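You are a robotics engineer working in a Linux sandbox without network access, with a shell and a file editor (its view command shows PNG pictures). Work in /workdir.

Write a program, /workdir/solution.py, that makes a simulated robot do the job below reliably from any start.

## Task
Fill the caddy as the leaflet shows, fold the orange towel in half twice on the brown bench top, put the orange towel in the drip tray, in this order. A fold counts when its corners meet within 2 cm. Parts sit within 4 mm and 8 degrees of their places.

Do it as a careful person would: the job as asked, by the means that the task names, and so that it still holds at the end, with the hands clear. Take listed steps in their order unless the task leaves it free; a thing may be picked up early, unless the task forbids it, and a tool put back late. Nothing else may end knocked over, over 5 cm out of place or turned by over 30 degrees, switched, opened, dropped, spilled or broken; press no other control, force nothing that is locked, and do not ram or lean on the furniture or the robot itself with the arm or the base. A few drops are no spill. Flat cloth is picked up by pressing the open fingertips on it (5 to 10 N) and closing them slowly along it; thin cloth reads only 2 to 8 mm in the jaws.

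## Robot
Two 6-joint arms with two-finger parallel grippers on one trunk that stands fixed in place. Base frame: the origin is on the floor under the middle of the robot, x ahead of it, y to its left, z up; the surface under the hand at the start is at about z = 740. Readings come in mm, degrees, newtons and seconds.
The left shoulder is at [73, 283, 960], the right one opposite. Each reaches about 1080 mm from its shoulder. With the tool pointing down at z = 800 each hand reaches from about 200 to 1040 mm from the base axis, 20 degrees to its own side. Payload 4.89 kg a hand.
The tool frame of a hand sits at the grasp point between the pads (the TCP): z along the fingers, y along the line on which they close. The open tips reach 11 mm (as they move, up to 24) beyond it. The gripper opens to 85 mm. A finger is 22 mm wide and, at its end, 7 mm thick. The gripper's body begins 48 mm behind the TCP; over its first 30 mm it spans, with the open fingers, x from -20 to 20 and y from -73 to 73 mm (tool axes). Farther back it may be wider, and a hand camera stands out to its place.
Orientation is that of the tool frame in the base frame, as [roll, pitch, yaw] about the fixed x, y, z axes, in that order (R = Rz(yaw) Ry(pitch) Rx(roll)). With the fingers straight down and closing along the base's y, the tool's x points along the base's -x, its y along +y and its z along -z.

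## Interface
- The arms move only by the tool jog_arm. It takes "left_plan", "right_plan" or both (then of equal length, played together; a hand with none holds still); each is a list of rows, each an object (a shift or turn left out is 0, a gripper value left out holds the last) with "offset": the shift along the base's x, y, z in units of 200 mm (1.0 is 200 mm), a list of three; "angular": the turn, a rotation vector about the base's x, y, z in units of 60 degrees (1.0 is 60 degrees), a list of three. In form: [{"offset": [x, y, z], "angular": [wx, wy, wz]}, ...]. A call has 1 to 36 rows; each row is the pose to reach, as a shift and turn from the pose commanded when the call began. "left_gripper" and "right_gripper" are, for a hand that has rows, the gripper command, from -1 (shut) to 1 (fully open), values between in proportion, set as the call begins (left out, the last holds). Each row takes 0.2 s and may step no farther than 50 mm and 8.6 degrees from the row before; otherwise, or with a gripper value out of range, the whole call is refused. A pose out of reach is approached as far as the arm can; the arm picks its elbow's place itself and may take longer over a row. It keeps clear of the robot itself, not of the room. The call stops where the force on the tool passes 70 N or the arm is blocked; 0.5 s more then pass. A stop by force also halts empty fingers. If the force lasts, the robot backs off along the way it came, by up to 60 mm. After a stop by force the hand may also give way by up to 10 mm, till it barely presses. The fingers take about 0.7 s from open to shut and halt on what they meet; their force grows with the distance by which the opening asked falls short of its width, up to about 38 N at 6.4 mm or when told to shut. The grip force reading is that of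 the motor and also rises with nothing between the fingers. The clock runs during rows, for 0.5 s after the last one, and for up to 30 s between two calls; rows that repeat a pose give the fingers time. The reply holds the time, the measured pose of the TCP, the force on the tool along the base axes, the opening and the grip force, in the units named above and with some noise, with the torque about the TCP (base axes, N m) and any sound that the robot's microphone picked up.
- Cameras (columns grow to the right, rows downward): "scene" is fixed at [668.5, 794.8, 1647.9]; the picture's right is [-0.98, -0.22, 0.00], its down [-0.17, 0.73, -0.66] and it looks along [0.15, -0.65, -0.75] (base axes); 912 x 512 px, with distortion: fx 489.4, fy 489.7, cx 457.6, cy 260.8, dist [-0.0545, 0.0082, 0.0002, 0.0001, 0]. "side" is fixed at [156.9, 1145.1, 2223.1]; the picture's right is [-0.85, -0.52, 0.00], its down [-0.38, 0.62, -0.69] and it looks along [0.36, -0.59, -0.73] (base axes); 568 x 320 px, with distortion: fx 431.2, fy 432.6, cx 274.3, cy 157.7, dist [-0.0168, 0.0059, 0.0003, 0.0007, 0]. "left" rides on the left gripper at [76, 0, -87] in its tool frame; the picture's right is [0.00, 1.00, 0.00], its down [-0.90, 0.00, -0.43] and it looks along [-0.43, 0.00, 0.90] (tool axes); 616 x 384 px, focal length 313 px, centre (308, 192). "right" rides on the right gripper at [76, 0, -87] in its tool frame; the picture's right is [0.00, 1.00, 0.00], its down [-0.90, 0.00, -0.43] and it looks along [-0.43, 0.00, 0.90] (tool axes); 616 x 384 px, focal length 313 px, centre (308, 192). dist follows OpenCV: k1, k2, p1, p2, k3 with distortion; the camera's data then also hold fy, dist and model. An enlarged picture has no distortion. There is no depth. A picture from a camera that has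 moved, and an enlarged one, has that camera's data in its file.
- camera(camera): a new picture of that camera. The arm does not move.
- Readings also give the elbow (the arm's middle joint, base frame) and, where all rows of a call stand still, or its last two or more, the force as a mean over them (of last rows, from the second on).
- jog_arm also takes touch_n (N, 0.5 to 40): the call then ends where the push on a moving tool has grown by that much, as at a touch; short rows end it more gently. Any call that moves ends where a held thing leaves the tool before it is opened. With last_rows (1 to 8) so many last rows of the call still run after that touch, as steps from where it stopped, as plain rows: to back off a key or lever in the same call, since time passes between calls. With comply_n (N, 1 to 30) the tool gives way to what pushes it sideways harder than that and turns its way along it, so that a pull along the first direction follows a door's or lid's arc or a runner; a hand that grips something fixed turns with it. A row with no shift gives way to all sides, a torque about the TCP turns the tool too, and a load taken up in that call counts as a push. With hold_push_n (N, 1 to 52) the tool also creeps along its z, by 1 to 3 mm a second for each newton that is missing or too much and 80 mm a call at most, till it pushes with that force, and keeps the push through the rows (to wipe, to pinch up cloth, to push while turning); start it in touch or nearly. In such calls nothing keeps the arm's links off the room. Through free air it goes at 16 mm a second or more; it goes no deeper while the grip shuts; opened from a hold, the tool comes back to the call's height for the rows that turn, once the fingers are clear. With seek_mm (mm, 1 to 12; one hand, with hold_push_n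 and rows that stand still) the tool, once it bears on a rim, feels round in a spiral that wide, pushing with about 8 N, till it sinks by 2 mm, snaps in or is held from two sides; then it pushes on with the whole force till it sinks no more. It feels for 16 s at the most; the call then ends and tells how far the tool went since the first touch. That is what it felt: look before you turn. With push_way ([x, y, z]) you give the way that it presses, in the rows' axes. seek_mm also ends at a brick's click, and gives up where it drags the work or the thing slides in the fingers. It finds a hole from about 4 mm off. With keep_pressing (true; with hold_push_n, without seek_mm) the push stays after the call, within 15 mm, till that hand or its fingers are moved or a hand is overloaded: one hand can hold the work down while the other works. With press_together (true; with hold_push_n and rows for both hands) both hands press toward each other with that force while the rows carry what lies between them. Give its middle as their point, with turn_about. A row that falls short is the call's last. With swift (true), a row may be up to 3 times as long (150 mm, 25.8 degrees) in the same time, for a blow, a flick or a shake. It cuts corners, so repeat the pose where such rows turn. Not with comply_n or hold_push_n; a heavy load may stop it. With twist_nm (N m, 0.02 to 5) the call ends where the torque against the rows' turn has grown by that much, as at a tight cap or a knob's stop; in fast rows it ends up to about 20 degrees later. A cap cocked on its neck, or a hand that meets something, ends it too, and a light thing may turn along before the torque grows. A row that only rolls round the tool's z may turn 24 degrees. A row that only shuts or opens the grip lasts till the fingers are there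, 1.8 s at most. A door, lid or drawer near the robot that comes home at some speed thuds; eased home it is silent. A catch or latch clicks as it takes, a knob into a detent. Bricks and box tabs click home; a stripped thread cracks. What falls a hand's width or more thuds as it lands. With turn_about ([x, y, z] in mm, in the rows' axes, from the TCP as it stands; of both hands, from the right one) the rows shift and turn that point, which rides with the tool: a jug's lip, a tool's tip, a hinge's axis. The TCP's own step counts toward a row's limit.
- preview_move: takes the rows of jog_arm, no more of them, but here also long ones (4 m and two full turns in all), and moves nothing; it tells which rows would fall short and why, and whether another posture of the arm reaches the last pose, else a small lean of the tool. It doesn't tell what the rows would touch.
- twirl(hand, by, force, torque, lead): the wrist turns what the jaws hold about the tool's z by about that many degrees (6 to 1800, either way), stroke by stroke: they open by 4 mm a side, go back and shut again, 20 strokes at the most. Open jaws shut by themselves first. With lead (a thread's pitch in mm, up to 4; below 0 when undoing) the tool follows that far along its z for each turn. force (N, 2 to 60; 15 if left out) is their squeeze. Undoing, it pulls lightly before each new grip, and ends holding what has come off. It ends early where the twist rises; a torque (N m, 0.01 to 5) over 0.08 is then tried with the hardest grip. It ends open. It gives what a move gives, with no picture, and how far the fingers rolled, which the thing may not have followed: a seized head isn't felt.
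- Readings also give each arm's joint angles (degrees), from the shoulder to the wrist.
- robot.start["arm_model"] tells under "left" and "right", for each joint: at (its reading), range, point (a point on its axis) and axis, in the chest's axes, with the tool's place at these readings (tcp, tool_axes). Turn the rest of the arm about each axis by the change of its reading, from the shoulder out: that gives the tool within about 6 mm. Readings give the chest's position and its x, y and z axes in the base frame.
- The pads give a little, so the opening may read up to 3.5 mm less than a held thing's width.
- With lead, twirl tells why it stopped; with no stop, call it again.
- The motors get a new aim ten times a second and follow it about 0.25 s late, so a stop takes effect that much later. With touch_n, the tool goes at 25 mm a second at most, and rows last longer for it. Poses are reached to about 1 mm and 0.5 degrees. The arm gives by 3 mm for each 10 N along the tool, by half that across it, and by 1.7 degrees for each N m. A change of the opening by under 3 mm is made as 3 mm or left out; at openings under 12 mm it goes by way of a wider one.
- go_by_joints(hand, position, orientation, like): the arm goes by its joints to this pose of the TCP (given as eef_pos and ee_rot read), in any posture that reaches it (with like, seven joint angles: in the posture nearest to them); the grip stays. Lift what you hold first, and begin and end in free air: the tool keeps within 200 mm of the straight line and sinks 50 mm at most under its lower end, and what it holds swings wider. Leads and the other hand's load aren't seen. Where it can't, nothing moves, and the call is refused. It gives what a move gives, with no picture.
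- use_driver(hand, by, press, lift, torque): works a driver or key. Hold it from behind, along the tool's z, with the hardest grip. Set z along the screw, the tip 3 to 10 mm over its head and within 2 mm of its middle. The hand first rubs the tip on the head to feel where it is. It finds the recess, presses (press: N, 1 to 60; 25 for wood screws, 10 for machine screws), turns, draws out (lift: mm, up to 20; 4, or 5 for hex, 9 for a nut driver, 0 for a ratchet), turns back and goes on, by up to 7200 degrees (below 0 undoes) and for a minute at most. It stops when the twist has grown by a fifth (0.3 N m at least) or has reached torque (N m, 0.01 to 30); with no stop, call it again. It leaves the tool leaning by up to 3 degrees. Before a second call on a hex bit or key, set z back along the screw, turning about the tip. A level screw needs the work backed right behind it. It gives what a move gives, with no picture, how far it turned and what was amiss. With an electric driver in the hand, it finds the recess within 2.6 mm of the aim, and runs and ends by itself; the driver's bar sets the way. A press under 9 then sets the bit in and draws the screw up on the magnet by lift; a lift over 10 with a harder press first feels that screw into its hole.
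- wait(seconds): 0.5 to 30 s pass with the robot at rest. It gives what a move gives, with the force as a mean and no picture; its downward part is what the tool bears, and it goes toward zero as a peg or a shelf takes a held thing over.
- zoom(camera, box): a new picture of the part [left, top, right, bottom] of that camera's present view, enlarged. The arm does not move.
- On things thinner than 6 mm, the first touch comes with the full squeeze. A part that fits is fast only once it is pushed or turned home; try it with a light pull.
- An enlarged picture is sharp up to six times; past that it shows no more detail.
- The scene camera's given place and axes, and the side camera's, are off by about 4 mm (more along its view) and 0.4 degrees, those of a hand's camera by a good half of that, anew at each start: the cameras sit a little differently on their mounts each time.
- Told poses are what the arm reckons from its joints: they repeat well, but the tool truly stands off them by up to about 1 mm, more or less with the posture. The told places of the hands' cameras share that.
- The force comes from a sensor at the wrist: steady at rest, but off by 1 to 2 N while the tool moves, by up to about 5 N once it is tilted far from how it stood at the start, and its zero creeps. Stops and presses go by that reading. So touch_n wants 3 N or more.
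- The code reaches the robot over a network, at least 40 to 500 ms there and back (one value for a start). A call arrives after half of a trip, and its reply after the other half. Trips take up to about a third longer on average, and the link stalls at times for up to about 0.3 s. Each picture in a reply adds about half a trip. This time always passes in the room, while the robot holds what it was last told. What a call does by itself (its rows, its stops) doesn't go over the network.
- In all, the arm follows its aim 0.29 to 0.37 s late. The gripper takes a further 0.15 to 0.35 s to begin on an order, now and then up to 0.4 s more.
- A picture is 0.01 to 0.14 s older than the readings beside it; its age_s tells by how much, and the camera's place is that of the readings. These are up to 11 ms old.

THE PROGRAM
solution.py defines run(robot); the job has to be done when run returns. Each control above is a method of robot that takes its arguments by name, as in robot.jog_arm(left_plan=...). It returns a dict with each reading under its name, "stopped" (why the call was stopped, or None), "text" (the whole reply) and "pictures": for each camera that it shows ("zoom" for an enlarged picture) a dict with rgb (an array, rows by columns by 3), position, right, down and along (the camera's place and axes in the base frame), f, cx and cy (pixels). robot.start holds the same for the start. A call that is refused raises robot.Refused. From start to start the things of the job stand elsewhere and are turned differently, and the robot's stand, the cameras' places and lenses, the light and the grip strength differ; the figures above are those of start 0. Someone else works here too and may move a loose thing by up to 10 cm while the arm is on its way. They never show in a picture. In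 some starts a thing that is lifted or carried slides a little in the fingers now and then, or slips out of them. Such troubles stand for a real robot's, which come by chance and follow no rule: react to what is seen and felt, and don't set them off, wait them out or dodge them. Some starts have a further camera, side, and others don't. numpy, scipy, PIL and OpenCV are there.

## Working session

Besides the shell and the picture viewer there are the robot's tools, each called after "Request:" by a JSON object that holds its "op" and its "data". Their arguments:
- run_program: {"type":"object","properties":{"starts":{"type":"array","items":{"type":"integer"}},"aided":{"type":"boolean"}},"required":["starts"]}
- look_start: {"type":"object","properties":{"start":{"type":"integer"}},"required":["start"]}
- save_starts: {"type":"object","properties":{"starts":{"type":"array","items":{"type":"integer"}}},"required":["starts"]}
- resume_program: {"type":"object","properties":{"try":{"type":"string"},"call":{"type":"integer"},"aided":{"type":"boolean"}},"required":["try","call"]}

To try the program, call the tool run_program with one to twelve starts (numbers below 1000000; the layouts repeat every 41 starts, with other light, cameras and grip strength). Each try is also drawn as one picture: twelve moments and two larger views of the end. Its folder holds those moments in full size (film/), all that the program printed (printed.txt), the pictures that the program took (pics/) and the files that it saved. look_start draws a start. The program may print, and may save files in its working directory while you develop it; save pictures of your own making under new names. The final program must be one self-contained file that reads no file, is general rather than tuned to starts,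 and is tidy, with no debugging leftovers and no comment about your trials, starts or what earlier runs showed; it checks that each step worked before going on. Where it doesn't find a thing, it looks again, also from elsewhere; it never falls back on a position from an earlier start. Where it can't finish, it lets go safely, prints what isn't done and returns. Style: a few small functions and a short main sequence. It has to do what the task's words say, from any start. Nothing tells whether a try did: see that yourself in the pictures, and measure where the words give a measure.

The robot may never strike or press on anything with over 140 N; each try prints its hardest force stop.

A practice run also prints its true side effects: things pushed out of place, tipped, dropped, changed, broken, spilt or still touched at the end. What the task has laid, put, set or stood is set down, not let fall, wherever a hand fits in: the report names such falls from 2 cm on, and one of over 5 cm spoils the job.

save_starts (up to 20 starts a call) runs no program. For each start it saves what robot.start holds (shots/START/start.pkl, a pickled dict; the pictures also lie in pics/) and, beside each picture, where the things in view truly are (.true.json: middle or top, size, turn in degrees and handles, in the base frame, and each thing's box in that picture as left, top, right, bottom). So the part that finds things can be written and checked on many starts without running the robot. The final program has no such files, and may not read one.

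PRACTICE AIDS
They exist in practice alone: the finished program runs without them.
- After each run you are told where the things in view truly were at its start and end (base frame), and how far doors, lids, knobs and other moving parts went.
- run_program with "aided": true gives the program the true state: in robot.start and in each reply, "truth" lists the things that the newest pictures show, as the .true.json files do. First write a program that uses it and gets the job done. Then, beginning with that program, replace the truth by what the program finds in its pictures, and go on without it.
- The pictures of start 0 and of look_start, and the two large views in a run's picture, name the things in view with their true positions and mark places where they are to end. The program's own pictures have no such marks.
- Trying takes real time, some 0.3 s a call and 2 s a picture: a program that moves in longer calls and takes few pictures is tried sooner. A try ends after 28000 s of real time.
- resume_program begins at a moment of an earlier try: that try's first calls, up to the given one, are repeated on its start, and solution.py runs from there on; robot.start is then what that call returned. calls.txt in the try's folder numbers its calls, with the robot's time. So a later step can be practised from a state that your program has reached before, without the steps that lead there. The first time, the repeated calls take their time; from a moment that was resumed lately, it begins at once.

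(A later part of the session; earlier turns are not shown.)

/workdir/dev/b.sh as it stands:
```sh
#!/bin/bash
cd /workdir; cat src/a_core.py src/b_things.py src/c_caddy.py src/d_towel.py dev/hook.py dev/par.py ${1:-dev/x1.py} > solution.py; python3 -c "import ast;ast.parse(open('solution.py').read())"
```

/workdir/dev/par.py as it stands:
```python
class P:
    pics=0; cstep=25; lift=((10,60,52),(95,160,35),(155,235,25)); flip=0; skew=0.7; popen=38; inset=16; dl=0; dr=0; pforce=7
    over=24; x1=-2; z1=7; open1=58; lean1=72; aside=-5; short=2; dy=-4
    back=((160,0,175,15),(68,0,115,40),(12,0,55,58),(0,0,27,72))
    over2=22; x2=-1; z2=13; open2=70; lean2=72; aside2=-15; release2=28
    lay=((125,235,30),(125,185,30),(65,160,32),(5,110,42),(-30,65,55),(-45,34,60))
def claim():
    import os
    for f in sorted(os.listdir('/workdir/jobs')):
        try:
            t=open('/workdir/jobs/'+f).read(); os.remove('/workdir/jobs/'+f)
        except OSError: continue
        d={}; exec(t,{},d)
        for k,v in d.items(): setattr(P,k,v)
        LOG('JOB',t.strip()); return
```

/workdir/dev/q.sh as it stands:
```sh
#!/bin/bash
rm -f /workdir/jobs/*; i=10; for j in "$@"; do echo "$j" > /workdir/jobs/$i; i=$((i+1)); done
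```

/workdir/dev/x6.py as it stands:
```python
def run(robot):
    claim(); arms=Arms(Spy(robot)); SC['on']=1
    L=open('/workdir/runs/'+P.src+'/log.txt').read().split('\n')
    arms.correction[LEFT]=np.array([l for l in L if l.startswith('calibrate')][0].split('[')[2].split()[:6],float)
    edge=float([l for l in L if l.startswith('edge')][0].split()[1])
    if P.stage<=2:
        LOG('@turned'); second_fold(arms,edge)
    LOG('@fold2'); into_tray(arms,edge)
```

```bash
cd /workdir; cat src/b_things.py src/c_caddy.py; cat dev/hook.py src/m_caddy.py src/z_debug.py; cat dev/ts.py
```

```text
# ---------------------------------------------------------------- rigid things and how they are found

# A layer is a disc (diameter) or a box (length, width), with its heights, colour and own offset.
Layer = namedtuple("Layer", "shape low high colour offset", defaults=[(0, 0)])
# period: turn after which it looks the same (0: any). hold: (layer gripped, height of the fingertips).
Thing = namedtuple("Thing", "name layers period pocket hold", defaults=[None, None])

SLATE, FOAM, HOLE = (80, 79, 77), (198, 91, 55), (62, 52, 35)
RED, YELLOW, GREEN, BLUE = (190, 62, 51), (210, 165, 42), (61, 108, 70), (60, 100, 165)
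BLACK, WHITE, STEEL, BRASS = (53, 51, 48), (232, 224, 200), (150, 141, 128), (138, 110, 50)
BEIGE, INK, FLANGE, CHROME = (168, 144, 102), (128, 104, 40), (115, 92, 32), (182, 176, 163)
SHADE = np.array([0.7, 0.6, 0.5])
CADDY_TOP, POCKET_FLOOR = BENCH + 16, BENCH + 10


def tabs(low, high):
    return [Layer((5.5, 1.3), low, high, BRASS, (0, side)) for side in (-5, 5)]


# In the order of the leaflet. Each pocket is given in the caddy's axes, x away from the reader of its labels.
PARTS = [
    Thing("blanking cap", [Layer(28.8, 0, 17.5, RED), Layer(25.5, 17.5, 20, RED)],
          0, Layer(32, 13, 13, FOAM, (49, -32.5)), (0, 8.5)),
    Thing("grease tub", [Layer(37, 0, 28, YELLOW), Layer(41, 28, 37, YELLOW),
                         Layer((5.6, 24), 37, 37, INK, (4.7, 0)), Layer((5, 8), 37, 37, INK, (-4.2, 3.7)),
                         Layer((5, 3.6), 37, 37, INK, (-5.6, -5.8))],
          360, Layer(41, 13, 13, FOAM, (49, 32.5)), (1, 19)),
    Thing("mains filter", [Layer(25.3, 46, 46, CHROME), Layer(21.3, 46, 46, BLACK), *tabs(46, 54)],
          180, Layer(28, 13, 13, FOAM, (49, 97.5)), (0, 22)),
    Thing("thermostat", [Layer(31.5, 0, 5, FLANGE), Layer(24.8, 5, 21.7, GREEN), *tabs(21.7, 30)],
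          180, Layer(35, 13, 13, FOAM, (-29.5, 32.5)), (1, 9)),
    Thing("sealed bearing", [Layer(47, 0, 14, STEEL), Layer(38.5, 14, 14, RED), Layer(27, 14, 14, STEEL),
                             Layer(19, 14, 14, HOLE)],
          0, Layer(50, 13, 13, FOAM, (-29.5, 97.5)), (0, 7)),
    Thing("door catch", [Layer((25.5, 49.5), 0, 21, BLACK), Layer((15.5, 23.5), 21, 28, WHITE),
                         Layer((3.4, 13.5), 28, 28, BLACK)],
          180, Layer((29, 53), 13, 13, FOAM, (49, -97.5)), (0, 10)),
    Thing("motor brush", [Layer((16, 40), 0, 14, BEIGE), Layer((8, 23), 14, 22, BRASS), Layer((5, 20), 22, 28, BLACK)],
          180, Layer((19, 43), 13, 13, FOAM, (-29.5, -97.5)), (0, 7.5)),
    Thing("tape reel", [Layer(54.6, 0, 17, BLUE), Layer(47, 17, 17, WHITE), Layer(24, 17, 17, HOLE)],
          0, Layer(58, 13, 13, FOAM, (-29.5, -32.5)), (0, 8)),
]


def caddy_with(parts):
    """The caddy with these parts in their pockets."""
    layers = [Layer((160, 270), 0, CADDY_TOP - BENCH, SLATE)] + [part.pocket for part in PARTS if part not in parts]
    rise = POCKET_FLOOR - BENCH
    layers += [Layer(shape, low + rise, high + rise, colour, np.add(offset, part.pocket.offset))
               for part in parts for shape, low, high, colour, offset in part.layers]
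    return Thing("caddy", layers, 360)


def outline(layer):
    if np.isscalar(layer.shape):
        angles = np.linspace(0, 2 * np.pi, 40, endpoint=False)
        return np.c_[np.cos(angles), np.sin(angles)] * layer.shape / 2 + layer.offset
    return np.array([[-1, -1], [1, -1], [1, 1], [-1, 1]]) * layer.shape / 2 + layer.offset


def radius(thing):
    return max(np.linalg.norm(outline(layer), axis=1).max() for layer in thing.layers)


def palette(thing):
    return np.array([WOOD] + [c for layer in thing.layers for c in (layer.colour * SHADE, layer.colour)], "f4")


def paint(thing, place, project, size):
    """A map of the thing's faces, numbered as in its palette."""
    faces = np.zeros(size, "u1")
    for number, layer in enumerate(thing.layers):
        xy = placed(place, outline(layer))
        foot, top = [np.round(project(xy, z) * 16).astype("i4") for z in (layer.low, layer.high)]
        if layer.high > layer.low:
            cv2.fillConvexPoly(faces, cv2.convexHull(np.r_[foot, top]), 2 * number + 1, shift=4)
        cv2.fillConvexPoly(faces, top, 2 * number + 2, shift=4)
    return faces


def descend(cost, start, steps):
    best, lowest = np.array(start, float), cost(start)
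    for scale in 1, 0.5, 0.25:
        moves = [sign * scale * move for move in np.diag(steps) if move.any() for sign in (1, -1)]
        for _ in range(12):
            value, index = min((cost(best + move), i) for i, move in enumerate(moves))
            if value >= lowest:
                break
            best, lowest = best + moves[index], value
    return best


def fit(eye, thing, place, floor=BENCH):
    """Refine a place; also returns how unlike the thing the picture is there (0 alike, 1 bare ground)."""
    scale = eye.focal / np.linalg.norm(eye.origin - [*place[:2], floor])
    gain = np.clip(scale, 45 / radius(thing), 90 / radius(thing)) / scale
    rim = np.vstack([eye.pixel(placed(place, outline(layer)), floor + z)
                     for layer in thing.layers for z in (layer.low, layer.high)])
    low = np.maximum(rim.min(0) - 7 * scale, 0).astype(int)
    high = np.minimum(rim.max(0) + 7 * scale, eye.rgb.shape[1::-1]).astype(int)
    if (high - low).min() < 8:
        return place, np.inf
    window = cv2.GaussianBlur(eye.rgb[low[1]:high[1], low[0]:high[0]], (0, 0), 0.6 / min(gain, 1))
    window = tones(cv2.resize(window, None, fx=gain, fy=gain))

    def faces(at):
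        return paint(thing, at, lambda xy, z: (eye.pixel(xy, floor + z) - low + 0.5) * gain - 0.5, window.shape[:2])

    def around(at, margin):
        return cv2.distanceTransform((faces(at) == 0).astype("u1"), cv2.DIST_L2, 3) < margin * scale * gain

    def unevenness(at):
        numbers = faces(at)[near]
        return -sum((np.bincount(numbers, tone) ** 2 / np.maximum(np.bincount(numbers), 1)).sum() for tone in seen.T)

    def unlikeness(at):
        numbers = faces(at)
        expected = tones(cv2.GaussianBlur(palette(thing)[numbers], (0, 0), max(gain, 1))[near])
        error, on_thing = seen - expected, numbers[near] > 0
        error[:, 2] -= np.clip(np.median(error[:, 2]), -0.25, 0.25)
        share = (error ** 2).sum(1) / max(expected.var(0).sum(), 1e-3)
        return np.minimum(share, np.where(on_thing, 3, 0.8)).mean()

    turn = min(4, 60 / radius(thing)) if thing.period else 0
    for cost, margin, steps in (unlikeness, 5, [2, 2, turn]), (unevenness, 3, [0.4, 0.4, turn / 2]):
        near = around(place, margin)
        if near.sum() < 50:
            return place, np.inf
        seen = window[near]
        if cost is unevenness and thing.period and np.isscalar(thing.layers[0].shape):
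            place = min(([*place[:2], yaw] for yaw in np.arange(0, thing.period, 6)), key=unlikeness)
        place = descend(cost, place, steps)
    return np.array([*place[:2], wrap(place[2], thing.period or 360)]), unlikeness(place)


def search(eye, thing, middle, half, floor=BENCH):
    """The best place for a thing within an area, and how unlike it the picture is there."""
    cell = max(1.5, radius(thing) / 40)
    span = int((radius(thing) + 4) / cell)
    level = floor + max(thing.layers, key=lambda layer: np.ptp(outline(layer), axis=0).prod() * layer.high).high
    view, grid = eye.plan((*middle, 0), np.add(half, span * cell), level, cell)
    view = tones(cv2.GaussianBlur(view, (0, 0), 0.7))
    colours = tones(palette(thing))
    yaws = [0] if np.isscalar(thing.layers[0].shape) else np.arange(0, thing.period, 6)
    tops = [paint(thing, (0, 0, yaw), lambda xy, z: xy[:, ::-1] / cell + span, (2 * span + 1,) * 2) for yaw in yaws]
    errors = []
    for top in tops:
        weight = np.where(top > 0, 1, 0.3 * cv2.dilate(np.sign(top), np.ones((5, 5)))).astype("f4")
        errors.append(cv2.matchTemplate(view, colours[top], cv2.TM_SQDIFF, mask=weight))
    errors, grid, results = np.array(errors), grid[span:-span, span:-span], []
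    for _ in range(6):
        turn, row, column = np.unravel_index(errors.argmin(), errors.shape)
        results.append(fit(eye, thing, (*grid[row, column], yaws[turn]), floor))
        errors[:, np.linalg.norm(grid - grid[row, column], axis=-1) < radius(thing) / 2] = np.inf
        if results[-1][1] < 0.42:
            break
    return min(results, key=lambda result: result[1])


# ---------------------------------------------------------------- finding the caddy and its parts

SURE, LIKELY = 0.58, 0.75
POCKET_LEVEL = (CADDY_TOP + POCKET_FLOOR) / 2
CLEAR_OF_FINGERS = [116, 10, 500, 250]


def overlook(middle, height):
    """The pose from which a hand's camera sees the bench around a point."""
    lean = np.clip((middle[0] - 820) / 12, 0, 25)
    return tips_at([middle[0] + 48 - height * (0.25 + lean / 55), middle[1], BENCH + height], 0, lean)


def pocket_place(caddy, part):
    return np.array([*placed(caddy, part.pocket.offset), caddy[2]])


def find_caddy(arms, seated, last=None):
    middles = [(730, 370), (730, 520), (730, 200), (880, 370), (730, 0)]
    for middle in middles if last is None else [last[:2]] + middles:
        eye = arms.look(LEFT, overlook(middle, 240), grip=85)
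        place, unlike = search(eye, caddy_with(seated), middle, (110, 130))
        LOG("scan", place, unlike)
        if unlike < SURE:
            return place
    raise Trouble("the caddy was not found")


def floor_under(part, xy, caddy):
    if np.linalg.norm(xy - pocket_place(caddy, part)[:2]) < 10:
        return POCKET_FLOOR
    return CADDY_TOP if (np.abs(local(caddy, xy)) < (80, 135)).all() else BENCH


def find_parts(arms, parts, caddy):
    """(part, place, floor) of the loose parts in sight, looking round until the first of them is among these."""
    best = {}
    for middle in (940, 370), caddy[:2], (900, 170), (900, 540), (720, 170), (720, 540):
        eye = arms.look(LEFT, overlook(middle, 320), CLEAR_OF_FINGERS, grip=85)
        for part in parts:
            if part.name in best and best[part.name][0] < SURE:
                continue
            place, unlike = search(eye, part, middle, (170, 250))
            floor = floor_under(part, place[:2], caddy)
            if floor > BENCH:
                place, unlike = search(eye, part, place[:2], (15, 15), floor)
            if unlike < best.get(part.name, [LIKELY])[0]:
                best[part.name] = unlike, (part, place, floor)
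        LOG("survey", *[f"{name[-4:]}@{place[0]:.0f},{place[1]:.0f}:{unlike:.2f}" for name, (unlike, (_, place, _)) in best.items()])
        if best.get(parts[0].name, [np.inf])[0] < SURE:
            break
    if parts[0].name not in best:
        raise Trouble(f"the {parts[0].name} was not found standing anywhere")
    return [best[part.name][1] for part in parts if part.name in best]


def pocket_middle(eye, part, place):
    """The xy of the middle of a part's pocket, or None unless it shows whole and empty near that place."""
    view, grid = eye.plan(place, (36, 36), POCKET_LEVEL, 0.4)
    red = view @ [1, -0.5, -0.5]
    _, blobs = cv2.connectedComponents((red > 0.4 * np.median(red[80:101, 80:101])).astype("u1"))
    blob = blobs == blobs[90, 90]
    whole = 0.65 < blob.sum() * 0.4 ** 2 / cv2.contourArea(outline(part.pocket).astype("f4")) < 1.1
    return grid[blob].mean(0) if whole and blobs[90, 90] else None


def calibrate(arms, caddy):
    """Work out how the left camera sits on its mount, from several views of the pockets."""
    sightings = []
    for shift, heading, lean in ((-25, 0, 140), 0, 0), ((0, 190, 250), -90, 22), ((-10, 0, 280), 0, 0), ((0, 20, 250), 90, -10):
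        arms.go(LEFT, tips_at(np.add([*caddy[:2], BENCH], shift), heading, lean), rest=1)
        picture = arms.picture(LEFT)
        eye = Eye(picture)
        middles = {part.pocket.offset: pocket_middle(eye, part, pocket_place(caddy, part)) for part in PARTS}
        seen = [(picture, offset, eye.pixel(xy, POCKET_LEVEL)) for offset, xy in middles.items() if xy is not None]
        if len(seen) < 4:
            return False
        sightings += seen

    def errors(values):
        misses = [Eye(picture, values[:6]).point(pixel, POCKET_LEVEL) - placed(values[6:], offset)
                  for picture, offset, pixel in sightings]
        return np.r_[np.ravel(misses) / 0.3, values[:3] / 2.5, values[3:6] / 0.25]

    result = least_squares(errors, np.r_[np.zeros(6), caddy], loss="soft_l1")
    LOG("calibrate", [len(sightings)], result.x, result.fun.std())
    if result.fun.std() > 2:
        return False
    arms.correction[LEFT] = result.x[:6]
    return True


# ---------------------------------------------------------------- planning a part's move

# heading: of the hand against the part. height: of the fingertips over the part's foot.
Grasp = namedtuple("Grasp", "heading lean width opening height")
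HOVER = UP * 75


def grasp_pose(grasp, place, floor):
    """The hand's pose when it holds a part that stands at a place."""
    return tips_at([*place[:2], floor + grasp.height], place[2] + grasp.heading, grasp.lean, opening=grasp.width)


def hand_points(pose, opening):
    """Points on the fingers and the camera."""
    profile = [(0, 7, 11), (8, 14, 11), (38, 14, 11), (48, 33, 14), (70, 40, 20)]
    fingers = [(x * breadth, side * (opening / 2 + y * thickness), tip_reach(opening) - height)
               for height, thickness, breadth in profile for x, y, side in product((-1, 0, 1), (0, 1), (-1, 1))]
    return pose[0] + pose[1].apply(fingers + list(product((62, 98), (-15, 15), [-80])))


def gaps(points, things):
    """How far points lie beside and above each solid layer of the things, given as (thing, place, floor)."""
    beside, above = [], []
    for thing, place, floor in things:
        for layer in thing.layers[:3]:
            half, rounding = (0, layer.shape / 2) if np.isscalar(layer.shape) else (np.divide(layer.shape, 2), 0)
            outside = np.maximum(np.abs(local(place, points[..., :2]) - layer.offset) - half, 0)
            beside.append(np.linalg.norm(outside, axis=-1) - rounding)
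            above.append(points[..., 2] - floor - layer.high)
    return np.array(beside), np.array(above)


def choose_grasp(part, place, floor, goal, others):
    """The grasp with most room at both ends, leaning no more than the reach demands."""
    shape, options = part.layers[part.hold[0]].shape, []
    if np.isscalar(shape):
        sides = [(heading - place[2], shape) for heading in range(-105, 106, 15)]
    else:
        sides = [(0, shape[1]), (90, shape[0]), (-90, shape[0]), (180, shape[1])]
    for (heading, width), lean, spare in product(sides, range(0, 40, 5), (16, 9)):
        grasp = Grasp(heading, lean, width, width + spare, part.hold[1] + 8 * np.sin(np.radians(lean)))
        poses = grasp_pose(grasp, place, floor), grasp_pose(grasp, goal, POCKET_FLOOR)
        turns = [abs(wrap(end[2] + heading)) for end in (place, goal)]
        if max(turns) < 140 and in_reach(LEFT, poses[0]) and in_reach(LEFT, shifted(poses[0], HOVER)):
            points = np.vstack([hand_points(pose, grasp.opening) for pose in poses])
            room = np.maximum(*gaps(points, others)).min(initial=12)
            options.append((lean / 4 + turns[0] / 60 + (16 - spare) / 2 + width / 10 - room, grasp))
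    if not options:
        raise Trouble(f"the {part.name} is out of reach")
    LOG("grasp", min(options))
    return min(options)[1]


def choose_route(part, grasp, place, goal, caddy, others):
    """Poses that carry a part low over the bench and the caddy, round tall things rather than over them."""
    detours = [[]] + [[(x, y)] for x, y in product((-30, 120), (-190, -65, 65, 190))]
    detours += [[(120, y), (-30, y)] for y in (-190, 190)]
    foot, routes = np.vstack([outline(part.layers[0]), [0, 0]]), []
    for detour in detours:
        corners = np.array([place[:2], *[placed(caddy, corner) for corner in detour], goal[:2]])
        way = np.r_[0, np.linalg.norm(np.diff(corners, axis=0), axis=1).cumsum()] + np.arange(len(corners)) / 1000
        marks = np.linspace(0, way[-1], int(way[-1] / 16) + 2)
        stops = np.c_[np.interp(marks, way, corners[:, 0]), np.interp(marks, way, corners[:, 1]),
                      np.linspace(place[2], goal[2], len(marks))]
        points = np.array([np.vstack([hand_points(grasp_pose(grasp, stop, 0), grasp.width),
                                      np.c_[placed(stop, foot), np.zeros(len(foot))]]) for stop in stops])
        beside, above = gaps(points, others + [(caddy_with([]), caddy, BENCH)])
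        levels = maximum_filter1d(np.where(beside < 10, -above, BENCH).max(axis=(0, 2), initial=BENCH), 3) + 11
        routes.append((((levels - BENCH) ** 2).sum(), [grasp_pose(grasp, *stop) for stop in zip(stops, levels)]))
    LOG("route", np.argmin([r[0] for r in routes]), max(p[0][2] for p in min(routes, key=lambda route: route[0])[1]) - grasp_pose(grasp, place, BENCH)[0][2])
    return min(routes, key=lambda route: route[0])[1]


# ---------------------------------------------------------------- filling the caddy

TAPS = [(0, 0), (1.8, 0), (-1.8, 0), (0.9, 1.6), (-0.9, -1.6), (-0.9, 1.6), (0.9, -1.6),
        (3.6, 0), (-3.6, 0), (5.4, 0), (-5.4, 0), (2.7, 1.6), (-2.7, -1.6), (-2.7, 1.6), (2.7, -1.6)]


def turned_near(part, place, yaw):
    """The same place, with the one of the part's equivalent yaws that is nearest to a given one."""
    return np.array([*place[:2], yaw + (wrap(place[2] - yaw, part.period) if part.period else 0)])


def close_up(arms, part, grasp, place, floor):
    """An enlarged picture of a place from just above, with the hand turned as for the grasp."""
    position, rotation = shifted(grasp_pose(grasp, place, floor), HOVER)
    height = max(layer.high for layer in part.layers)
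    ray = rotation.inv().apply([*place[:2], floor + height / 2] - position) - [76, 0, -87]
    scale = 313 / (ray @ [-0.43, 0, 0.9])
    middle = np.array([308, 192]) + scale * np.array([ray[1], ray @ [-0.9, 0, -0.43]])
    half = np.array([1.6, 1]) * scale * (radius(part) + height / 4 + 12)
    box = np.clip(np.r_[middle - half, middle + half], 0, [616, 384] * 2)
    return arms.look(LEFT, (position, rotation), [int(side) for side in box], grip=max(grasp.opening, 60))


def inspect(arms, part, grasp, place, floor):
    """The exact place of a part that is expected at a place, or None if it is not there."""
    found, unlike = search(close_up(arms, part, grasp, place, floor), part, place[:2], (12, 12), floor)
    LOG("close", found, unlike)
    return turned_near(part, found, place[2]) if unlike < LIKELY + (floor > BENCH) * 0.2 else None


def pick(arms, part, grasp, place, floor):
    """Close the fingers on a part; True if they then have its width between them."""
    pose = grasp_pose(grasp, place, floor)
    above = max(layer.high for layer in part.layers) - grasp.height + 10
    arms.go(LEFT, shifted(pose, UP * above), grip=grasp.opening, rest=2)
    if not arms.go(LEFT, pose, step=8, touch_n=8, rest=1) and arms.pose(LEFT)[0][2] > pose[0][2] + 3:
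        return False
    arms.stay([LEFT], grip=0)
    LOG("gripped", arms.opening(LEFT), grasp.width, arms.pose(LEFT)[0] - pose[0])
    return abs(arms.opening(LEFT) - grasp.width) < 5


def insert(arms, grasp, goal):
    """Lower the held part into its pocket, tapping round for it if the part stops on the rim."""
    seat = grasp_pose(grasp, goal, POCKET_FLOOR)
    axes, heights = about("z", goal[2] + grasp.heading), []

    def tap(miss):
        aim = shifted(seat, axes.apply([*miss, 0]))
        clear = shifted(arms.pose(LEFT), UP * 9 * bool(heights))
        arms.go(LEFT, clear, shifted(aim, UP * (max(heights + [5]) + 8)), rest=1)
        arms.go(LEFT, shifted(aim, -UP * 3), step=2, touch_n=4)
        heights.append(arms.pose(LEFT)[0][2] - seat[0][2])
        LOG("insert", miss, arms.pose(LEFT)[0] - aim[0], arms.reading["left_contact_force"], arms.opening(LEFT))

    for miss in TAPS:
        tap(miss)
        if heights[-1] < max(2.5, max(heights) - 4) or arms.opening(LEFT) < grasp.width - 5:
            return
        if heights[-1] > min(heights) + 4:
            break
    tap(TAPS[np.argmin(heights)])


def stow(arms, part, caddy, seated):
    """One try at moving a part into its pocket; True if it is then seen to sit there."""
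    (_, place, floor), *others = find_parts(arms, PARTS[PARTS.index(part):], caddy)
    others += [(other, pocket_place(caddy, other), POCKET_FLOOR) for other in seated]
    goal = pocket_place(caddy, part)
    place = turned_near(part, place, goal[2])
    grasp = choose_grasp(part, place, floor, goal, others)
    middle = pocket_middle(close_up(arms, part, grasp, goal, POCKET_FLOOR), part, goal)
    LOG("pocket", None if middle is None else middle - pocket_place((710, 370, 0), part)[:2])
    if middle is not None:
        goal[:2] = middle
    elif floor == BENCH:
        return False
    for _ in range(3):
        expected, place = place, inspect(arms, part, grasp, place, floor)
        if place is None:
            return False
        if (np.abs(place - expected) < (5, 5, 12)).all():
            break
        grasp = choose_grasp(part, place, floor, goal, others)
    route = choose_route(part, grasp, place, goal, caddy, others)
    carried = pick(arms, part, grasp, place, floor) and arms.go(LEFT, *route, step=20)
    if carried:
        insert(arms, grasp, goal)
    arms.stay([LEFT], 3, grip=grasp.width + 9)
    arms.go(LEFT, shifted(arms.pose(LEFT), HOVER))
    seen = inspect(arms, part, grasp, goal, POCKET_FLOOR) if carried else None
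    LOG("seat", [99] if seen is None else seen - goal)
    return seen is not None and np.hypot(*(seen - goal)[:2]) < 3 and abs(seen[2] - goal[2]) < 6.5


def fill_caddy(arms):
    """Seat the parts in the order of the leaflet; returns what could not be done."""
    caddy, seated, undone = find_caddy(arms, []), [], []
    if not calibrate(arms, caddy):
        calibrate(arms, find_caddy(arms, []))
    for part in PARTS:
        try:
            for _ in range(5):
                LOG("=====", part.name)
                caddy = find_caddy(arms, seated, caddy)
                if stow(arms, part, caddy, seated):
                    seated.append(part)
                    break
            else:
                raise Trouble(f"the {part.name} is not seen to sit in its pocket")
        except Trouble as trouble:
            undone.append(str(trouble))
    return undone

def _f(v):
    if isinstance(v,(tuple,list,np.ndarray)): return '['+' '.join(_f(x) for x in v)+']'
    if isinstance(v,(float,np.floating)): return f'{v:.2f}' if abs(v)<1 else f'{v:.0f}' if abs(v)>20 else f'{v:.1f}'
    return str(v)
_LOG=open('log.txt','w')
def LOG(*a): print(*[_f(x) for x in a],file=_LOG,flush=True)
def DEBUG(arms):
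    r=arms.reading
    for ln in r['text'].split('\n'):
        if 'as much as was asked' not in ln and 'stops so far' not in ln and not any(ln.startswith(k) for k in('time','left_','right_','chest','left joints','right joints')): LOG('    #',r['time'],ln[:160])
SC={}
def Z(arms,P,size=200):
    if 'p' not in SC: SC['p']=arms.robot.camera(camera='scene')['pictures']['scene']
    p=SC['p']; d=np.array(P,float)-p['position']; z=d@p['along']; u,v=p['cx']+p['f']*(d@p['right'])/z,p['cy']+p['f']*(d@p['down'])/z
    r=size/2*p['f']/np.linalg.norm(d); H,W=p['rgb'].shape[:2]
    return arms.robot.zoom(camera='scene',box=[int(max(0,u-r*1.78)),int(max(0,v-r)),int(min(W,u+r*1.78)),int(min(H,v+r))])
def spread(C): return round(max(np.linalg.norm((a-c)[:2]) for a in C for c in C),1)
def tell(tag,r):
    for t in r.get('truth',[]):
        if t['name']=='drip': SC['tray']=np.array([*t['top'][:2],t['yaw']+90])
    for t in r.get('truth',[]):
        if 'towel' in t['name']:
            C=np.array(t['own_corners']); LOG('   TRUE',tag,C.astype(int),'top',t['top_z'],*(['spread',spread(C)] if spread(C)<100 else [])); return C
def T(arms,tag,zoom=None):
    if 'truth' not in arms.robot.start and not SC.get('on'): return
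    return tell(tag,Z(arms,*zoom) if zoom else arms.robot.camera(camera='scene'))
class Spy:
    def __init__(s,r): s._r=r
    def __getattr__(s,k): return getattr(s._r,k)
    def zoom(s,**k):
        r=s._r.zoom(**k)
        if k['camera']!='scene' and SC.get('on'): tell('',r)
        return r
    def camera(s,**k):
        r=s._r.camera(**k)
        if k['camera']!='scene' and SC.get('on'): tell('',r)
        return r

def run(robot):
    print(fill_caddy(Arms(robot)))

def _f(v):
    if isinstance(v,(tuple,list,np.ndarray)): return '['+' '.join(_f(x) for x in v)+']'
    if isinstance(v,(float,np.floating)): return f'{v:.2f}' if abs(v)<1 else f'{v:.1f}'
    return str(v)
_LOG=open('log.txt','w')
def LOG(*a): print(*[_f(x) for x in a],file=_LOG,flush=True)
def DEBUG(arms):
    r=arms.reading
    for ln in r['text'].split('\n'):
        if 'as much as was asked' not in ln and not any(ln.startswith(k) for k in('time','left_','right_','chest','left joints','right joints')): LOG('    #',r['time'],ln[:200])
import sys,glob,re,numpy as np,os
os.chdir('/workdir')
Ns=sys.argv[1:] or [sorted(os.listdir('runs'))[-1][:3]]
def C(l): return np.array([float(x) for x in re.findall(r'-?\d+',l[l.index('[['):l.index(']]')])]).reshape(4,3)
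def f(v): return '%d,%d'%tuple(np.round(v[:2]))
def rot(v,a): a=np.radians(a); return np.array([v[0]*np.cos(a)+v[1]*np.sin(a),-v[0]*np.sin(a)+v[1]*np.cos(a)])
def sp(c): return max(np.linalg.norm((a-b)[:2]) for a in c for b in c)
def rel(c,a=0): return ' '.join(f(rot(x-c[0],a)) for x in c[1:])+' (%.0f)'%sp(c)
for N in Ns:
  for d in sorted(glob.glob(f'runs/{N}_*'),key=lambda d:os.path.getmtime(d+'/log.txt')):
    L=open(d+'/log.txt').read().split('\n'); out=[]; job=''; a=0
    def nxt(i):
        for l in L[i:]:
            if 'TRUE' in l: return C(l)
    for i,l in enumerate(L):
        try:
            if l.startswith('JOB'): job=l[4:]
            elif l.startswith('@fold1'): c=nxt(i); out.append('F1 '+f(c[0]-c[1])+' '+f(c[3]-c[2]))
            elif l.startswith('pinch'): out.append('p'+l[6:])
            elif l.startswith('take'): out.append('t'+l.split()[1])
            elif l.startswith('end'): out.append('e'+l[5:-1].replace(' ',','))
            elif l.startswith('lower'): c=C([x for x in L[:i] if 'TRUE' in x][-1]); out.append('low '+f(c[1]-c[0]))
            elif l.startswith('@fold2'): out.append('| F2 '+rel(nxt(i)))
            elif l.startswith('tray '): a=float(l.split(']')[0].split()[-1])
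            elif l.startswith('laid') or l.startswith('open'):
                v=float(l.split()[-1][:-1])
                if abs(v)>5: out.append(l[:4]+'F%.0f'%v)
            elif 'TRUE tray' in l: out.append('| TR '+rel(C(l),a)+' top'+l.split('top')[1].split()[0])
            elif l.startswith('traymoved'):
                v=np.array(l.split('[')[1][:-1].split(),float)
                if np.abs(v).max()>6: out.append(l)
            elif l.startswith('    #') or l.startswith('!'): out.append('{'+l.strip()[:90]+'}')
        except Exception as e: out.append('?')
    print(d[5:],job,'\n  ',*out)
```

```bash
cd /workdir; python3 dev/ts.py 054 067 | paste - - | cut -c1-260; ls runs | tail -30 | tr '\n' ' '; cat runs/036_start1/calls.txt | tail -2
```

```text
054_start10 popen=47 	   p4.3 4.3 F1 1,-2 -3,-4 e562,-55,-1.1 t5.6 low 1,0 | F2 1,0 -6,8 5,2 (13) e604,-59,0.00 e566,-58,0.00 t9.6 | TR -2,1 -2,8 14,0 (18) top783
054_start4 popen=54 	   p4.9 4.9 F1 0,-1 -4,-3 e561,-50,-2.1 t5.6 low -3,10 | F2 -3,9 -3,14 0,8 (14) e601,-59,1.3 e565,-59,-0.32 t10.1 | TR -5,12 -1,15 11,7 (17) top783
054_start7 popen=50 	   p3.9 3.9 F1 -1,-2 -2,-3 e564,-49,-2.0 t5.3 low -1,3 | F2 -1,3 -7,9 4,2 (13) e612,-52,0.00 e568,-60,0.44 t8.7 | TR -4,4 0,6 13,-1 (17) top785
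054_start3 popen=50 	   p5.0 4.3 F1 1,-2 -3,-2 e567,-50,-2.1 t5.3 low 0,6 | F2 -1,7 -13,20 -5,14 (24) e607,-53,0.00 e567,-58,-1.0 t9.2 | TR -3,6 -1,14 11,8 (14) top785
054_start8 popen=47 	   p4.3 4.1 F1 0,-2 -2,-3 e566,-49,-2.4 t4.9 low -2,7 | F2 -2,7 -5,16 -1,7 (17) e607,-52,0.00 e568,-58,0.00 t9.2 | TR -5,8 -4,14 5,7 (14) top785
054_start6 popen=54 	   p4.9 4.9 F1 -1,-2 -3,-3 e560,-54,-1.5 t5.7 low -1,6 | F2 -1,6 -5,13 -2,6 (14) e610,-56,0.00 e564,-58,0.00 t9.1 | TR -7,6 -8,11 5,2 (16) top782 traymoved [-11.8 4.6 -0.85]
067_start9  	   p4.4 4.8 F1 0,-1 -3,0 e564,-50,-2.2 t5.4 low -3,10 | F2 -3,10 -4,8 2,2 (10) e612,-66,1.8 e566,-58,0.00 t9.9 | TR -6,9 -4,6 11,-3 (21) top779
067_start4  	   p4.9 4.9 F1 1,-4 -4,-3 e560,-52,-1.8 t5.9 low -1,6 | F2 -1,6 -4,7 4,1 (10) e606,-63,0.00 e564,-60,0.00 t10.1 | TR -5,6 -1,5 15,-4 (22) top777
067_start7  	   p3.9 3.9 F1 1,-2 -3,-2 e563,-53,-1.2 t5.3 low -1,3 | F2 -1,3 -4,6 6,0 (12) e614,-59,0.35 e566,-61,0.64 t8.7 | TR -4,2 -2,2 15,-5 (20) top776
067_start10  	   p4.3 4.3 F1 0,0 -2,-1 e561,-52,-1.5 t5.6 low -2,5 | F2 -2,5 -8,10 -1,4 (13) e606,-56,0.00 e565,-59,0.68 t9.6 | TR -5,4 -6,6 7,0 (14) top775
067_start3  	   p4.3 4.3 F1 2,-2 -3,-2 e565,-49,-2.2 t5.3 low -2,5 | F2 -2,5 -4,10 2,3 (11) e616,-52,0.00 e567,-60,0.97 t9.6 | TR -5,5 -5,8 9,-1 (16) top775
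067_start8  	   p4.3 4.3 F1 0,0 -2,-1 e565,-53,-0.85 t5.1 low -3,7 | F2 -2,6 0,11 4,1 (11) e610,-54,1.1 e565,-56,-0.70 t9.7 | TR -8,7 -5,9 8,-1 (18) top779
067_start11  	   p4.0 4.0 F1 0,-1 -2,-1 e565,-52,-1.1 t4.8 low -2,7 | F2 -2,7 -4,13 1,3 (14) e620,-49,0.00 e567,-57,-0.33 t8.8 | TR -9,7 -8,8 7,-1 (18) top778
067_start6  	   p4.6 4.2 F1 4,-6 -2,-5 e561,-52,-1.9 t5.3 low 1,0 | F2 1,0 -3,5 6,-1 (11) e607,-54,0.00 e565,-58,0.00 t9.1 | TR -1,-1 0,1 13,-7 (15) top785
058_start7 059_start7 060_start7 061_start4 062_start4 063_start7 064_start7 065_start4 066_start4 067_start10 067_start11 067_start3 067_start4 067_start6 067_start7 067_start8 067_start9 068_start4 069_start9 070_start7 071_start4 072_start9 073_start7 074_start7 075_start4 076_start9 077_start7 078_start4 079_start9 080_start7 185 404.2 s jog_arm
186 404.7 s camera
```

```bash
cd /workdir; dev/b.sh dev/x6.py; J=(); for v in "lean2=72;aside2=-15" "lean2=78;aside2=-15" "lean2=72;aside2=-24"; do for s in 4 9 7; do J+=("src='067_start$s';stage=3;$v"); done; done; dev/q.sh "${J[@]}"; ls jobs
```

```text
10
11
12
13
14
15
16
17
18
```

Request:
{"op": "resume_program", "data": {"try": "067_start4", "call": 60, "aided": true}}

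```text
start 4: the program ran to its end; ended at 179 s after 26 calls; force stops 0; side effects: none; picture: runs/081_start4/film.png
truly, at the start (base frame, mm): mains filter middle [936.0, 238.0, 767.0], turned -91.0 degrees; grease tub middle [864.0, 482.0, 759.0], turned -101.0 degrees; blanking cap middle [866.0, 253.0, 750.0], turned -61.0 degrees; door catch middle [966.0, 295.0, 754.0], turned -83.0 degrees; sealed bearing middle [841.0, 338.0, 747.0], turned -80.0 degrees; thermostat middle [924.0, 496.0, 755.0], turned -91.0 degrees; tape reel middle [945.0, 386.0, 748.0], turned -63.0 degrees; motor brush middle [873.0, 420.0, 754.0], turned -85.0 degrees; orange towel middle [805.0, -15.0, 744.0], its own corners [[671.0, -225.0, 743.0], [944.0, -225.0, 743.0], [953.0, 192.0, 743.0], [657.0, 194.0, 744.0]], 99% lying open; brown bench top top [960.0, 0.0, 740.0], turned -90.0 degrees; drip top [890.0, -401.0, 744.0], turned -64.0 degrees; spares caddy middle [710.0, 370.0, 748.0], turned -90.0 degrees
truly, at the end (base frame, mm): mains filter middle [936.0, 238.0, 767.0], turned -91.0 degrees; grease tub middle [864.0, 482.0, 759.0], turned -101.0 degrees; blanking cap middle [866.0, 253.0, 750.0], turned -61.0 degrees; door catch middle [966.0, 295.0, 754.0], turned -83.0 degrees; sealed bearing middle [841.0, 338.0, 747.0], turned -80.0 degrees; thermostat middle [924.0, 496.0, 755.0], turned -91.0 degrees; tape reel middle [945.0, 386.0, 748.0], turned -63.0 degrees; motor brush middle [873.0, 420.0, 754.0], turned -85.0 degrees; orange towel middle [920.0, -396.0, 757.0], its own corners [[856.0, -502.0, 747.0], [849.0, -499.0, 753.0], [857.0, -496.0, 759.0], [870.0, -498.0, 766.0]], 27% lying open; brown bench top top [960.0, 0.0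, 740.0], turned -90.0 degrees; drip top [890.0, -401.0, 744.0], turned -64.0 degrees; drip tray middle [890.0, -401.0, 752.0], turned -64.0 degrees; spares caddy middle [710.0, 370.0, 748.0], turned -90.0 degrees
```

Request:
{"op": "resume_program", "data": {"try": "067_start9", "call": 60, "aided": true}}

```text
start 9: the program ran to its end; ended at 178 s after 26 calls; force stops 0; side effects: none; picture: runs/082_start9/film.png
truly, at the start (base frame, mm): mains filter middle [967.0, 231.0, 767.0], turned -54.0 degrees; grease tub middle [878.0, 500.0, 759.0], turned -78.0 degrees; blanking cap middle [834.0, 274.0, 750.0], turned -89.0 degrees; door catch middle [921.0, 302.0, 754.0], turned -110.0 degrees; sealed bearing middle [857.0, 334.0, 747.0], turned -85.0 degrees; thermostat middle [954.0, 514.0, 755.0], turned -97.0 degrees; tape reel middle [948.0, 384.0, 748.0], turned -107.0 degrees; motor brush middle [835.0, 410.0, 754.0], turned -71.0 degrees; orange towel middle [805.0, -15.0, 744.0], its own corners [[671.0, -225.0, 743.0], [944.0, -225.0, 743.0], [953.0, 192.0, 743.0], [657.0, 194.0, 744.0]], 99% lying open; brown bench top top [960.0, 0.0, 740.0], turned -90.0 degrees; drip top [820.0, -398.0, 744.0], turned -79.0 degrees; spares caddy middle [710.0, 370.0, 748.0], turned -90.0 degrees
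truly, at the end (base frame, mm): mains filter middle [967.0, 231.0, 767.0], turned -54.0 degrees; grease tub middle [878.0, 500.0, 759.0], turned -78.0 degrees; blanking cap middle [834.0, 274.0, 750.0], turned -89.0 degrees; door catch middle [921.0, 302.0, 754.0], turned -110.0 degrees; sealed bearing middle [857.0, 334.0, 747.0], turned -85.0 degrees; thermostat middle [954.0, 514.0, 755.0], turned -97.0 degrees; tape reel middle [948.0, 384.0, 748.0], turned -107.0 degrees; motor brush middle [835.0, 410.0, 754.0], turned -71.0 degrees; orange towel middle [847.0, -401.0, 756.0], its own corners [[756.0, -485.0, 747.0], [749.0, -474.0, 753.0], [752.0, -477.0, 759.0], [768.0, -483.0, 766.0]], 26% lying open; brown bench top top [960.0, 0.0, 740.0], turned -90.0 degrees; drip top [820.0, -398.0, 744.0], turned -79.0 degrees; drip tray middle [820.0, -398.0, 752.0], turned -79.0 degrees; spares caddy middle [710.0, 370.0, 748.0], turned -90.0 degrees
```

Request:
{"op": "resume_program", "data": {"try": "067_start7", "call": 60, "aided": true}}

```text
start 7: the program ran to its end; ended at 191 s after 26 calls; force stops 0; side effects: none; picture: runs/083_start7/film.png
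truly, at the start (base frame, mm): mains filter middle [905.0, 233.0, 767.0], turned -71.0 degrees; grease tub middle [854.0, 529.0, 759.0], turned -89.0 degrees; blanking cap middle [845.0, 227.0, 750.0], turned -70.0 degrees; door catch middle [953.0, 292.0, 754.0], turned -86.0 degrees; sealed bearing middle [847.0, 354.0, 747.0], turned -82.0 degrees; thermostat middle [998.0, 525.0, 755.0], turned -108.0 degrees; tape reel middle [930.0, 427.0, 748.0], turned -77.0 degrees; motor brush middle [854.0, 428.0, 754.0], turned -88.0 degrees; orange towel middle [805.0, -15.0, 744.0], its own corners [[671.0, -225.0, 743.0], [944.0, -225.0, 743.0], [953.0, 192.0, 743.0], [657.0, 194.0, 744.0]], 99% lying open; brown bench top top [960.0, 0.0, 740.0], turned -90.0 degrees; drip top [836.0, -435.0, 744.0], turned -82.0 degrees; spares caddy middle [710.0, 370.0, 748.0], turned -90.0 degrees
truly, at the end (base frame, mm): mains filter middle [905.0, 233.0, 767.0], turned -71.0 degrees; grease tub middle [854.0, 529.0, 759.0], turned -89.0 degrees; blanking cap middle [845.0, 227.0, 750.0], turned -70.0 degrees; door catch middle [953.0, 292.0, 754.0], turned -86.0 degrees; sealed bearing middle [847.0, 354.0, 747.0], turned -82.0 degrees; thermostat middle [998.0, 525.0, 755.0], turned -108.0 degrees; tape reel middle [930.0, 427.0, 748.0], turned -77.0 degrees; motor brush middle [854.0, 428.0, 754.0], turned -88.0 degrees; orange towel middle [868.0, -445.0, 756.0], its own corners [[773.0, -524.0, 747.0], [768.0, -521.0, 752.0], [772.0, -521.0, 759.0], [789.0, -525.0, 766.0]], 26% lying open; brown bench top top [960.0, 0.0, 740.0], turned -90.0 degrees; drip top [836.0, -435.0, 744.0], turned -82.0 degrees; drip tray middle [836.0, -435.0, 752.0], turned -82.0 degrees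; spares caddy middle [710.0, 370.0, 748.0], turned -90.0 degrees
```

Request:
{"op": "resume_program", "data": {"try": "067_start4", "call": 60, "aided": true}}

```text
start 4: the program ran to its end; ended at 180 s after 26 calls; force stops 0; side effects: none; picture: runs/084_start4/film.png
truly, at the start (base frame, mm): mains filter middle [936.0, 238.0, 767.0], turned -91.0 degrees; grease tub middle [864.0, 482.0, 759.0], turned -101.0 degrees; blanking cap middle [866.0, 253.0, 750.0], turned -61.0 degrees; door catch middle [966.0, 295.0, 754.0], turned -83.0 degrees; sealed bearing middle [841.0, 338.0, 747.0], turned -80.0 degrees; thermostat middle [924.0, 496.0, 755.0], turned -91.0 degrees; tape reel middle [945.0, 386.0, 748.0], turned -63.0 degrees; motor brush middle [873.0, 420.0, 754.0], turned -85.0 degrees; orange towel middle [805.0, -15.0, 744.0], its own corners [[671.0, -225.0, 743.0], [944.0, -225.0, 743.0], [953.0, 192.0, 743.0], [657.0, 194.0, 744.0]], 99% lying open; brown bench top top [960.0, 0.0, 740.0], turned -90.0 degrees; drip top [890.0, -401.0, 744.0], turned -64.0 degrees; spares caddy middle [710.0, 370.0, 748.0], turned -90.0 degrees
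truly, at the end (base frame, mm): mains filter middle [936.0, 238.0, 767.0], turned -91.0 degrees; grease tub middle [864.0, 482.0, 759.0], turned -101.0 degrees; blanking cap middle [866.0, 253.0, 750.0], turned -61.0 degrees; door catch middle [966.0, 295.0, 754.0], turned -83.0 degrees; sealed bearing middle [841.0, 338.0, 747.0], turned -80.0 degrees; thermostat middle [924.0, 496.0, 755.0], turned -91.0 degrees; tape reel middle [945.0, 386.0, 748.0], turned -63.0 degrees; motor brush middle [873.0, 420.0, 754.0], turned -85.0 degrees; orange towel middle [919.0, -397.0, 758.0], its own corners [[852.0, -504.0, 747.0], [864.0, -497.0, 753.0], [864.0, -497.0, 759.0], [877.0, -497.0, 768.0]], 26% lying open; brown bench top top [960.0, 0.0, 740.0], turned -90.0 degrees; drip top [890.0, -401.0, 744.0], turned -64.0 degrees; drip tray middle [890.0, -401.0, 752.0], turned -64.0 degrees; spares caddy middle [710.0, 370.0, 748.0], turned -90.0 degrees
```

Request:
{"op": "resume_program", "data": {"try": "067_start9", "call": 60, "aided": true}}

```text
start 9: the program ran to its end; ended at 178 s after 26 calls; force stops 0; side effects: none; picture: runs/085_start9/film.png
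truly, at the start (base frame, mm): mains filter middle [967.0, 231.0, 767.0], turned -54.0 degrees; grease tub middle [878.0, 500.0, 759.0], turned -78.0 degrees; blanking cap middle [834.0, 274.0, 750.0], turned -89.0 degrees; door catch middle [921.0, 302.0, 754.0], turned -110.0 degrees; sealed bearing middle [857.0, 334.0, 747.0], turned -85.0 degrees; thermostat middle [954.0, 514.0, 755.0], turned -97.0 degrees; tape reel middle [948.0, 384.0, 748.0], turned -107.0 degrees; motor brush middle [835.0, 410.0, 754.0], turned -71.0 degrees; orange towel middle [805.0, -15.0, 744.0], its own corners [[671.0, -225.0, 743.0], [944.0, -225.0, 743.0], [953.0, 192.0, 743.0], [657.0, 194.0, 744.0]], 99% lying open; brown bench top top [960.0, 0.0, 740.0], turned -90.0 degrees; drip top [820.0, -398.0, 744.0], turned -79.0 degrees; spares caddy middle [710.0, 370.0, 748.0], turned -90.0 degrees
truly, at the end (base frame, mm): mains filter middle [967.0, 231.0, 767.0], turned -54.0 degrees; grease tub middle [878.0, 500.0, 759.0], turned -78.0 degrees; blanking cap middle [834.0, 274.0, 750.0], turned -89.0 degrees; door catch middle [921.0, 302.0, 754.0], turned -110.0 degrees; sealed bearing middle [857.0, 334.0, 747.0], turned -85.0 degrees; thermostat middle [954.0, 514.0, 755.0], turned -97.0 degrees; tape reel middle [948.0, 384.0, 748.0], turned -107.0 degrees; motor brush middle [835.0, 410.0, 754.0], turned -71.0 degrees; orange towel middle [849.0, -401.0, 756.0], its own corners [[760.0, -488.0, 747.0], [753.0, -479.0, 753.0], [759.0, -480.0, 759.0], [772.0, -485.0, 766.0]], 26% lying open; brown bench top top [960.0, 0.0, 740.0], turned -90.0 degrees; drip top [820.0, -398.0, 744.0], turned -79.0 degrees; drip tray middle [820.0, -398.0, 752.0], turned -79.0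 degrees; spares caddy middle [710.0, 370.0, 748.0], turned -90.0 degrees
```

Request:
{"op": "resume_program", "data": {"try": "067_start7", "call": 60, "aided": true}}

```text
start 7: the program ran to its end; ended at 191 s after 26 calls; force stops 0; side effects: none; picture: runs/086_start7/film.png
truly, at the start (base frame, mm): mains filter middle [905.0, 233.0, 767.0], turned -71.0 degrees; grease tub middle [854.0, 529.0, 759.0], turned -89.0 degrees; blanking cap middle [845.0, 227.0, 750.0], turned -70.0 degrees; door catch middle [953.0, 292.0, 754.0], turned -86.0 degrees; sealed bearing middle [847.0, 354.0, 747.0], turned -82.0 degrees; thermostat middle [998.0, 525.0, 755.0], turned -108.0 degrees; tape reel middle [930.0, 427.0, 748.0], turned -77.0 degrees; motor brush middle [854.0, 428.0, 754.0], turned -88.0 degrees; orange towel middle [805.0, -15.0, 744.0], its own corners [[671.0, -225.0, 743.0], [944.0, -225.0, 743.0], [953.0, 192.0, 743.0], [657.0, 194.0, 744.0]], 99% lying open; brown bench top top [960.0, 0.0, 740.0], turned -90.0 degrees; drip top [836.0, -435.0, 744.0], turned -82.0 degrees; spares caddy middle [710.0, 370.0, 748.0], turned -90.0 degrees
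truly, at the end (base frame, mm): mains filter middle [905.0, 233.0, 767.0], turned -71.0 degrees; grease tub middle [854.0, 529.0, 759.0], turned -89.0 degrees; blanking cap middle [845.0, 227.0, 750.0], turned -70.0 degrees; door catch middle [953.0, 292.0, 754.0], turned -86.0 degrees; sealed bearing middle [847.0, 354.0, 747.0], turned -82.0 degrees; thermostat middle [998.0, 525.0, 755.0], turned -108.0 degrees; tape reel middle [930.0, 427.0, 748.0], turned -77.0 degrees; motor brush middle [854.0, 428.0, 754.0], turned -88.0 degrees; orange towel middle [868.0, -445.0, 757.0], its own corners [[772.0, -524.0, 747.0], [767.0, -520.0, 753.0], [774.0, -518.0, 759.0], [789.0, -524.0, 766.0]], 26% lying open; brown bench top top [960.0, 0.0, 740.0], turned -90.0 degrees; drip top [836.0, -435.0, 744.0], turned -82.0 degrees; drip tray middle [836.0, -435.0, 752.0], turned -82.0 degrees; spares caddy middle [710.0, 370.0, 748.0], turned -90.0 degrees
```

Request:
{"op": "resume_program", "data": {"try": "067_start4", "call": 60, "aided": true}}

```text
start 4: the program ran to its end; ended at 179 s after 26 calls; force stops 0; side effects: none; picture: runs/087_start4/film.png
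truly, at the start (base frame, mm): mains filter middle [936.0, 238.0, 767.0], turned -91.0 degrees; grease tub middle [864.0, 482.0, 759.0], turned -101.0 degrees; blanking cap middle [866.0, 253.0, 750.0], turned -61.0 degrees; door catch middle [966.0, 295.0, 754.0], turned -83.0 degrees; sealed bearing middle [841.0, 338.0, 747.0], turned -80.0 degrees; thermostat middle [924.0, 496.0, 755.0], turned -91.0 degrees; tape reel middle [945.0, 386.0, 748.0], turned -63.0 degrees; motor brush middle [873.0, 420.0, 754.0], turned -85.0 degrees; orange towel middle [805.0, -15.0, 744.0], its own corners [[671.0, -225.0, 743.0], [944.0, -225.0, 743.0], [953.0, 192.0, 743.0], [657.0, 194.0, 744.0]], 99% lying open; brown bench top top [960.0, 0.0, 740.0], turned -90.0 degrees; drip top [890.0, -401.0, 744.0], turned -64.0 degrees; spares caddy middle [710.0, 370.0, 748.0], turned -90.0 degrees
truly, at the end (base frame, mm): mains filter middle [936.0, 238.0, 767.0], turned -91.0 degrees; grease tub middle [864.0, 482.0, 759.0], turned -101.0 degrees; blanking cap middle [866.0, 253.0, 750.0], turned -61.0 degrees; door catch middle [966.0, 295.0, 754.0], turned -83.0 degrees; sealed bearing middle [841.0, 338.0, 747.0], turned -80.0 degrees; thermostat middle [924.0, 496.0, 755.0], turned -91.0 degrees; tape reel middle [945.0, 386.0, 748.0], turned -63.0 degrees; motor brush middle [873.0, 420.0, 754.0], turned -85.0 degrees; orange towel middle [919.0, -397.0, 756.0], its own corners [[853.0, -503.0, 747.0], [846.0, -498.0, 753.0], [850.0, -497.0, 759.0], [869.0, -497.0, 766.0]], 27% lying open; brown bench top top [960.0, 0.0, 740.0], turned -90.0 degrees; drip top [890.0, -401.0, 744.0], turned -64.0 degrees; drip tray middle [890.0, -401.0, 752.0], turned -64.0 degrees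; spares caddy middle [710.0, 370.0, 748.0], turned -90.0 degrees
```

Request:
{"op": "resume_program", "data": {"try": "067_start9", "call": 60, "aided": true}}

```text
start 9: the program ran to its end; ended at 178 s after 26 calls; force stops 0; side effects: none; picture: runs/088_start9/film.png
truly, at the start (base frame, mm): mains filter middle [967.0, 231.0, 767.0], turned -54.0 degrees; grease tub middle [878.0, 500.0, 759.0], turned -78.0 degrees; blanking cap middle [834.0, 274.0, 750.0], turned -89.0 degrees; door catch middle [921.0, 302.0, 754.0], turned -110.0 degrees; sealed bearing middle [857.0, 334.0, 747.0], turned -85.0 degrees; thermostat middle [954.0, 514.0, 755.0], turned -97.0 degrees; tape reel middle [948.0, 384.0, 748.0], turned -107.0 degrees; motor brush middle [835.0, 410.0, 754.0], turned -71.0 degrees; orange towel middle [805.0, -15.0, 744.0], its own corners [[671.0, -225.0, 743.0], [944.0, -225.0, 743.0], [953.0, 192.0, 743.0], [657.0, 194.0, 744.0]], 99% lying open; brown bench top top [960.0, 0.0, 740.0], turned -90.0 degrees; drip top [820.0, -398.0, 744.0], turned -79.0 degrees; spares caddy middle [710.0, 370.0, 748.0], turned -90.0 degrees
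truly, at the end (base frame, mm): mains filter middle [967.0, 231.0, 767.0], turned -54.0 degrees; grease tub middle [878.0, 500.0, 759.0], turned -78.0 degrees; blanking cap middle [834.0, 274.0, 750.0], turned -89.0 degrees; door catch middle [921.0, 302.0, 754.0], turned -110.0 degrees; sealed bearing middle [857.0, 334.0, 747.0], turned -85.0 degrees; thermostat middle [954.0, 514.0, 755.0], turned -97.0 degrees; tape reel middle [948.0, 384.0, 748.0], turned -107.0 degrees; motor brush middle [835.0, 410.0, 754.0], turned -71.0 degrees; orange towel middle [848.0, -401.0, 756.0], its own corners [[758.0, -486.0, 747.0], [751.0, -477.0, 753.0], [758.0, -480.0, 759.0], [772.0, -485.0, 765.0]], 26% lying open; brown bench top top [960.0, 0.0, 740.0], turned -90.0 degrees; drip top [820.0, -398.0, 744.0], turned -79.0 degrees; drip tray middle [820.0, -398.0, 752.0], turned -79.0 degrees; spares caddy middle [710.0, 370.0, 748.0], turned -90.0 degrees
```

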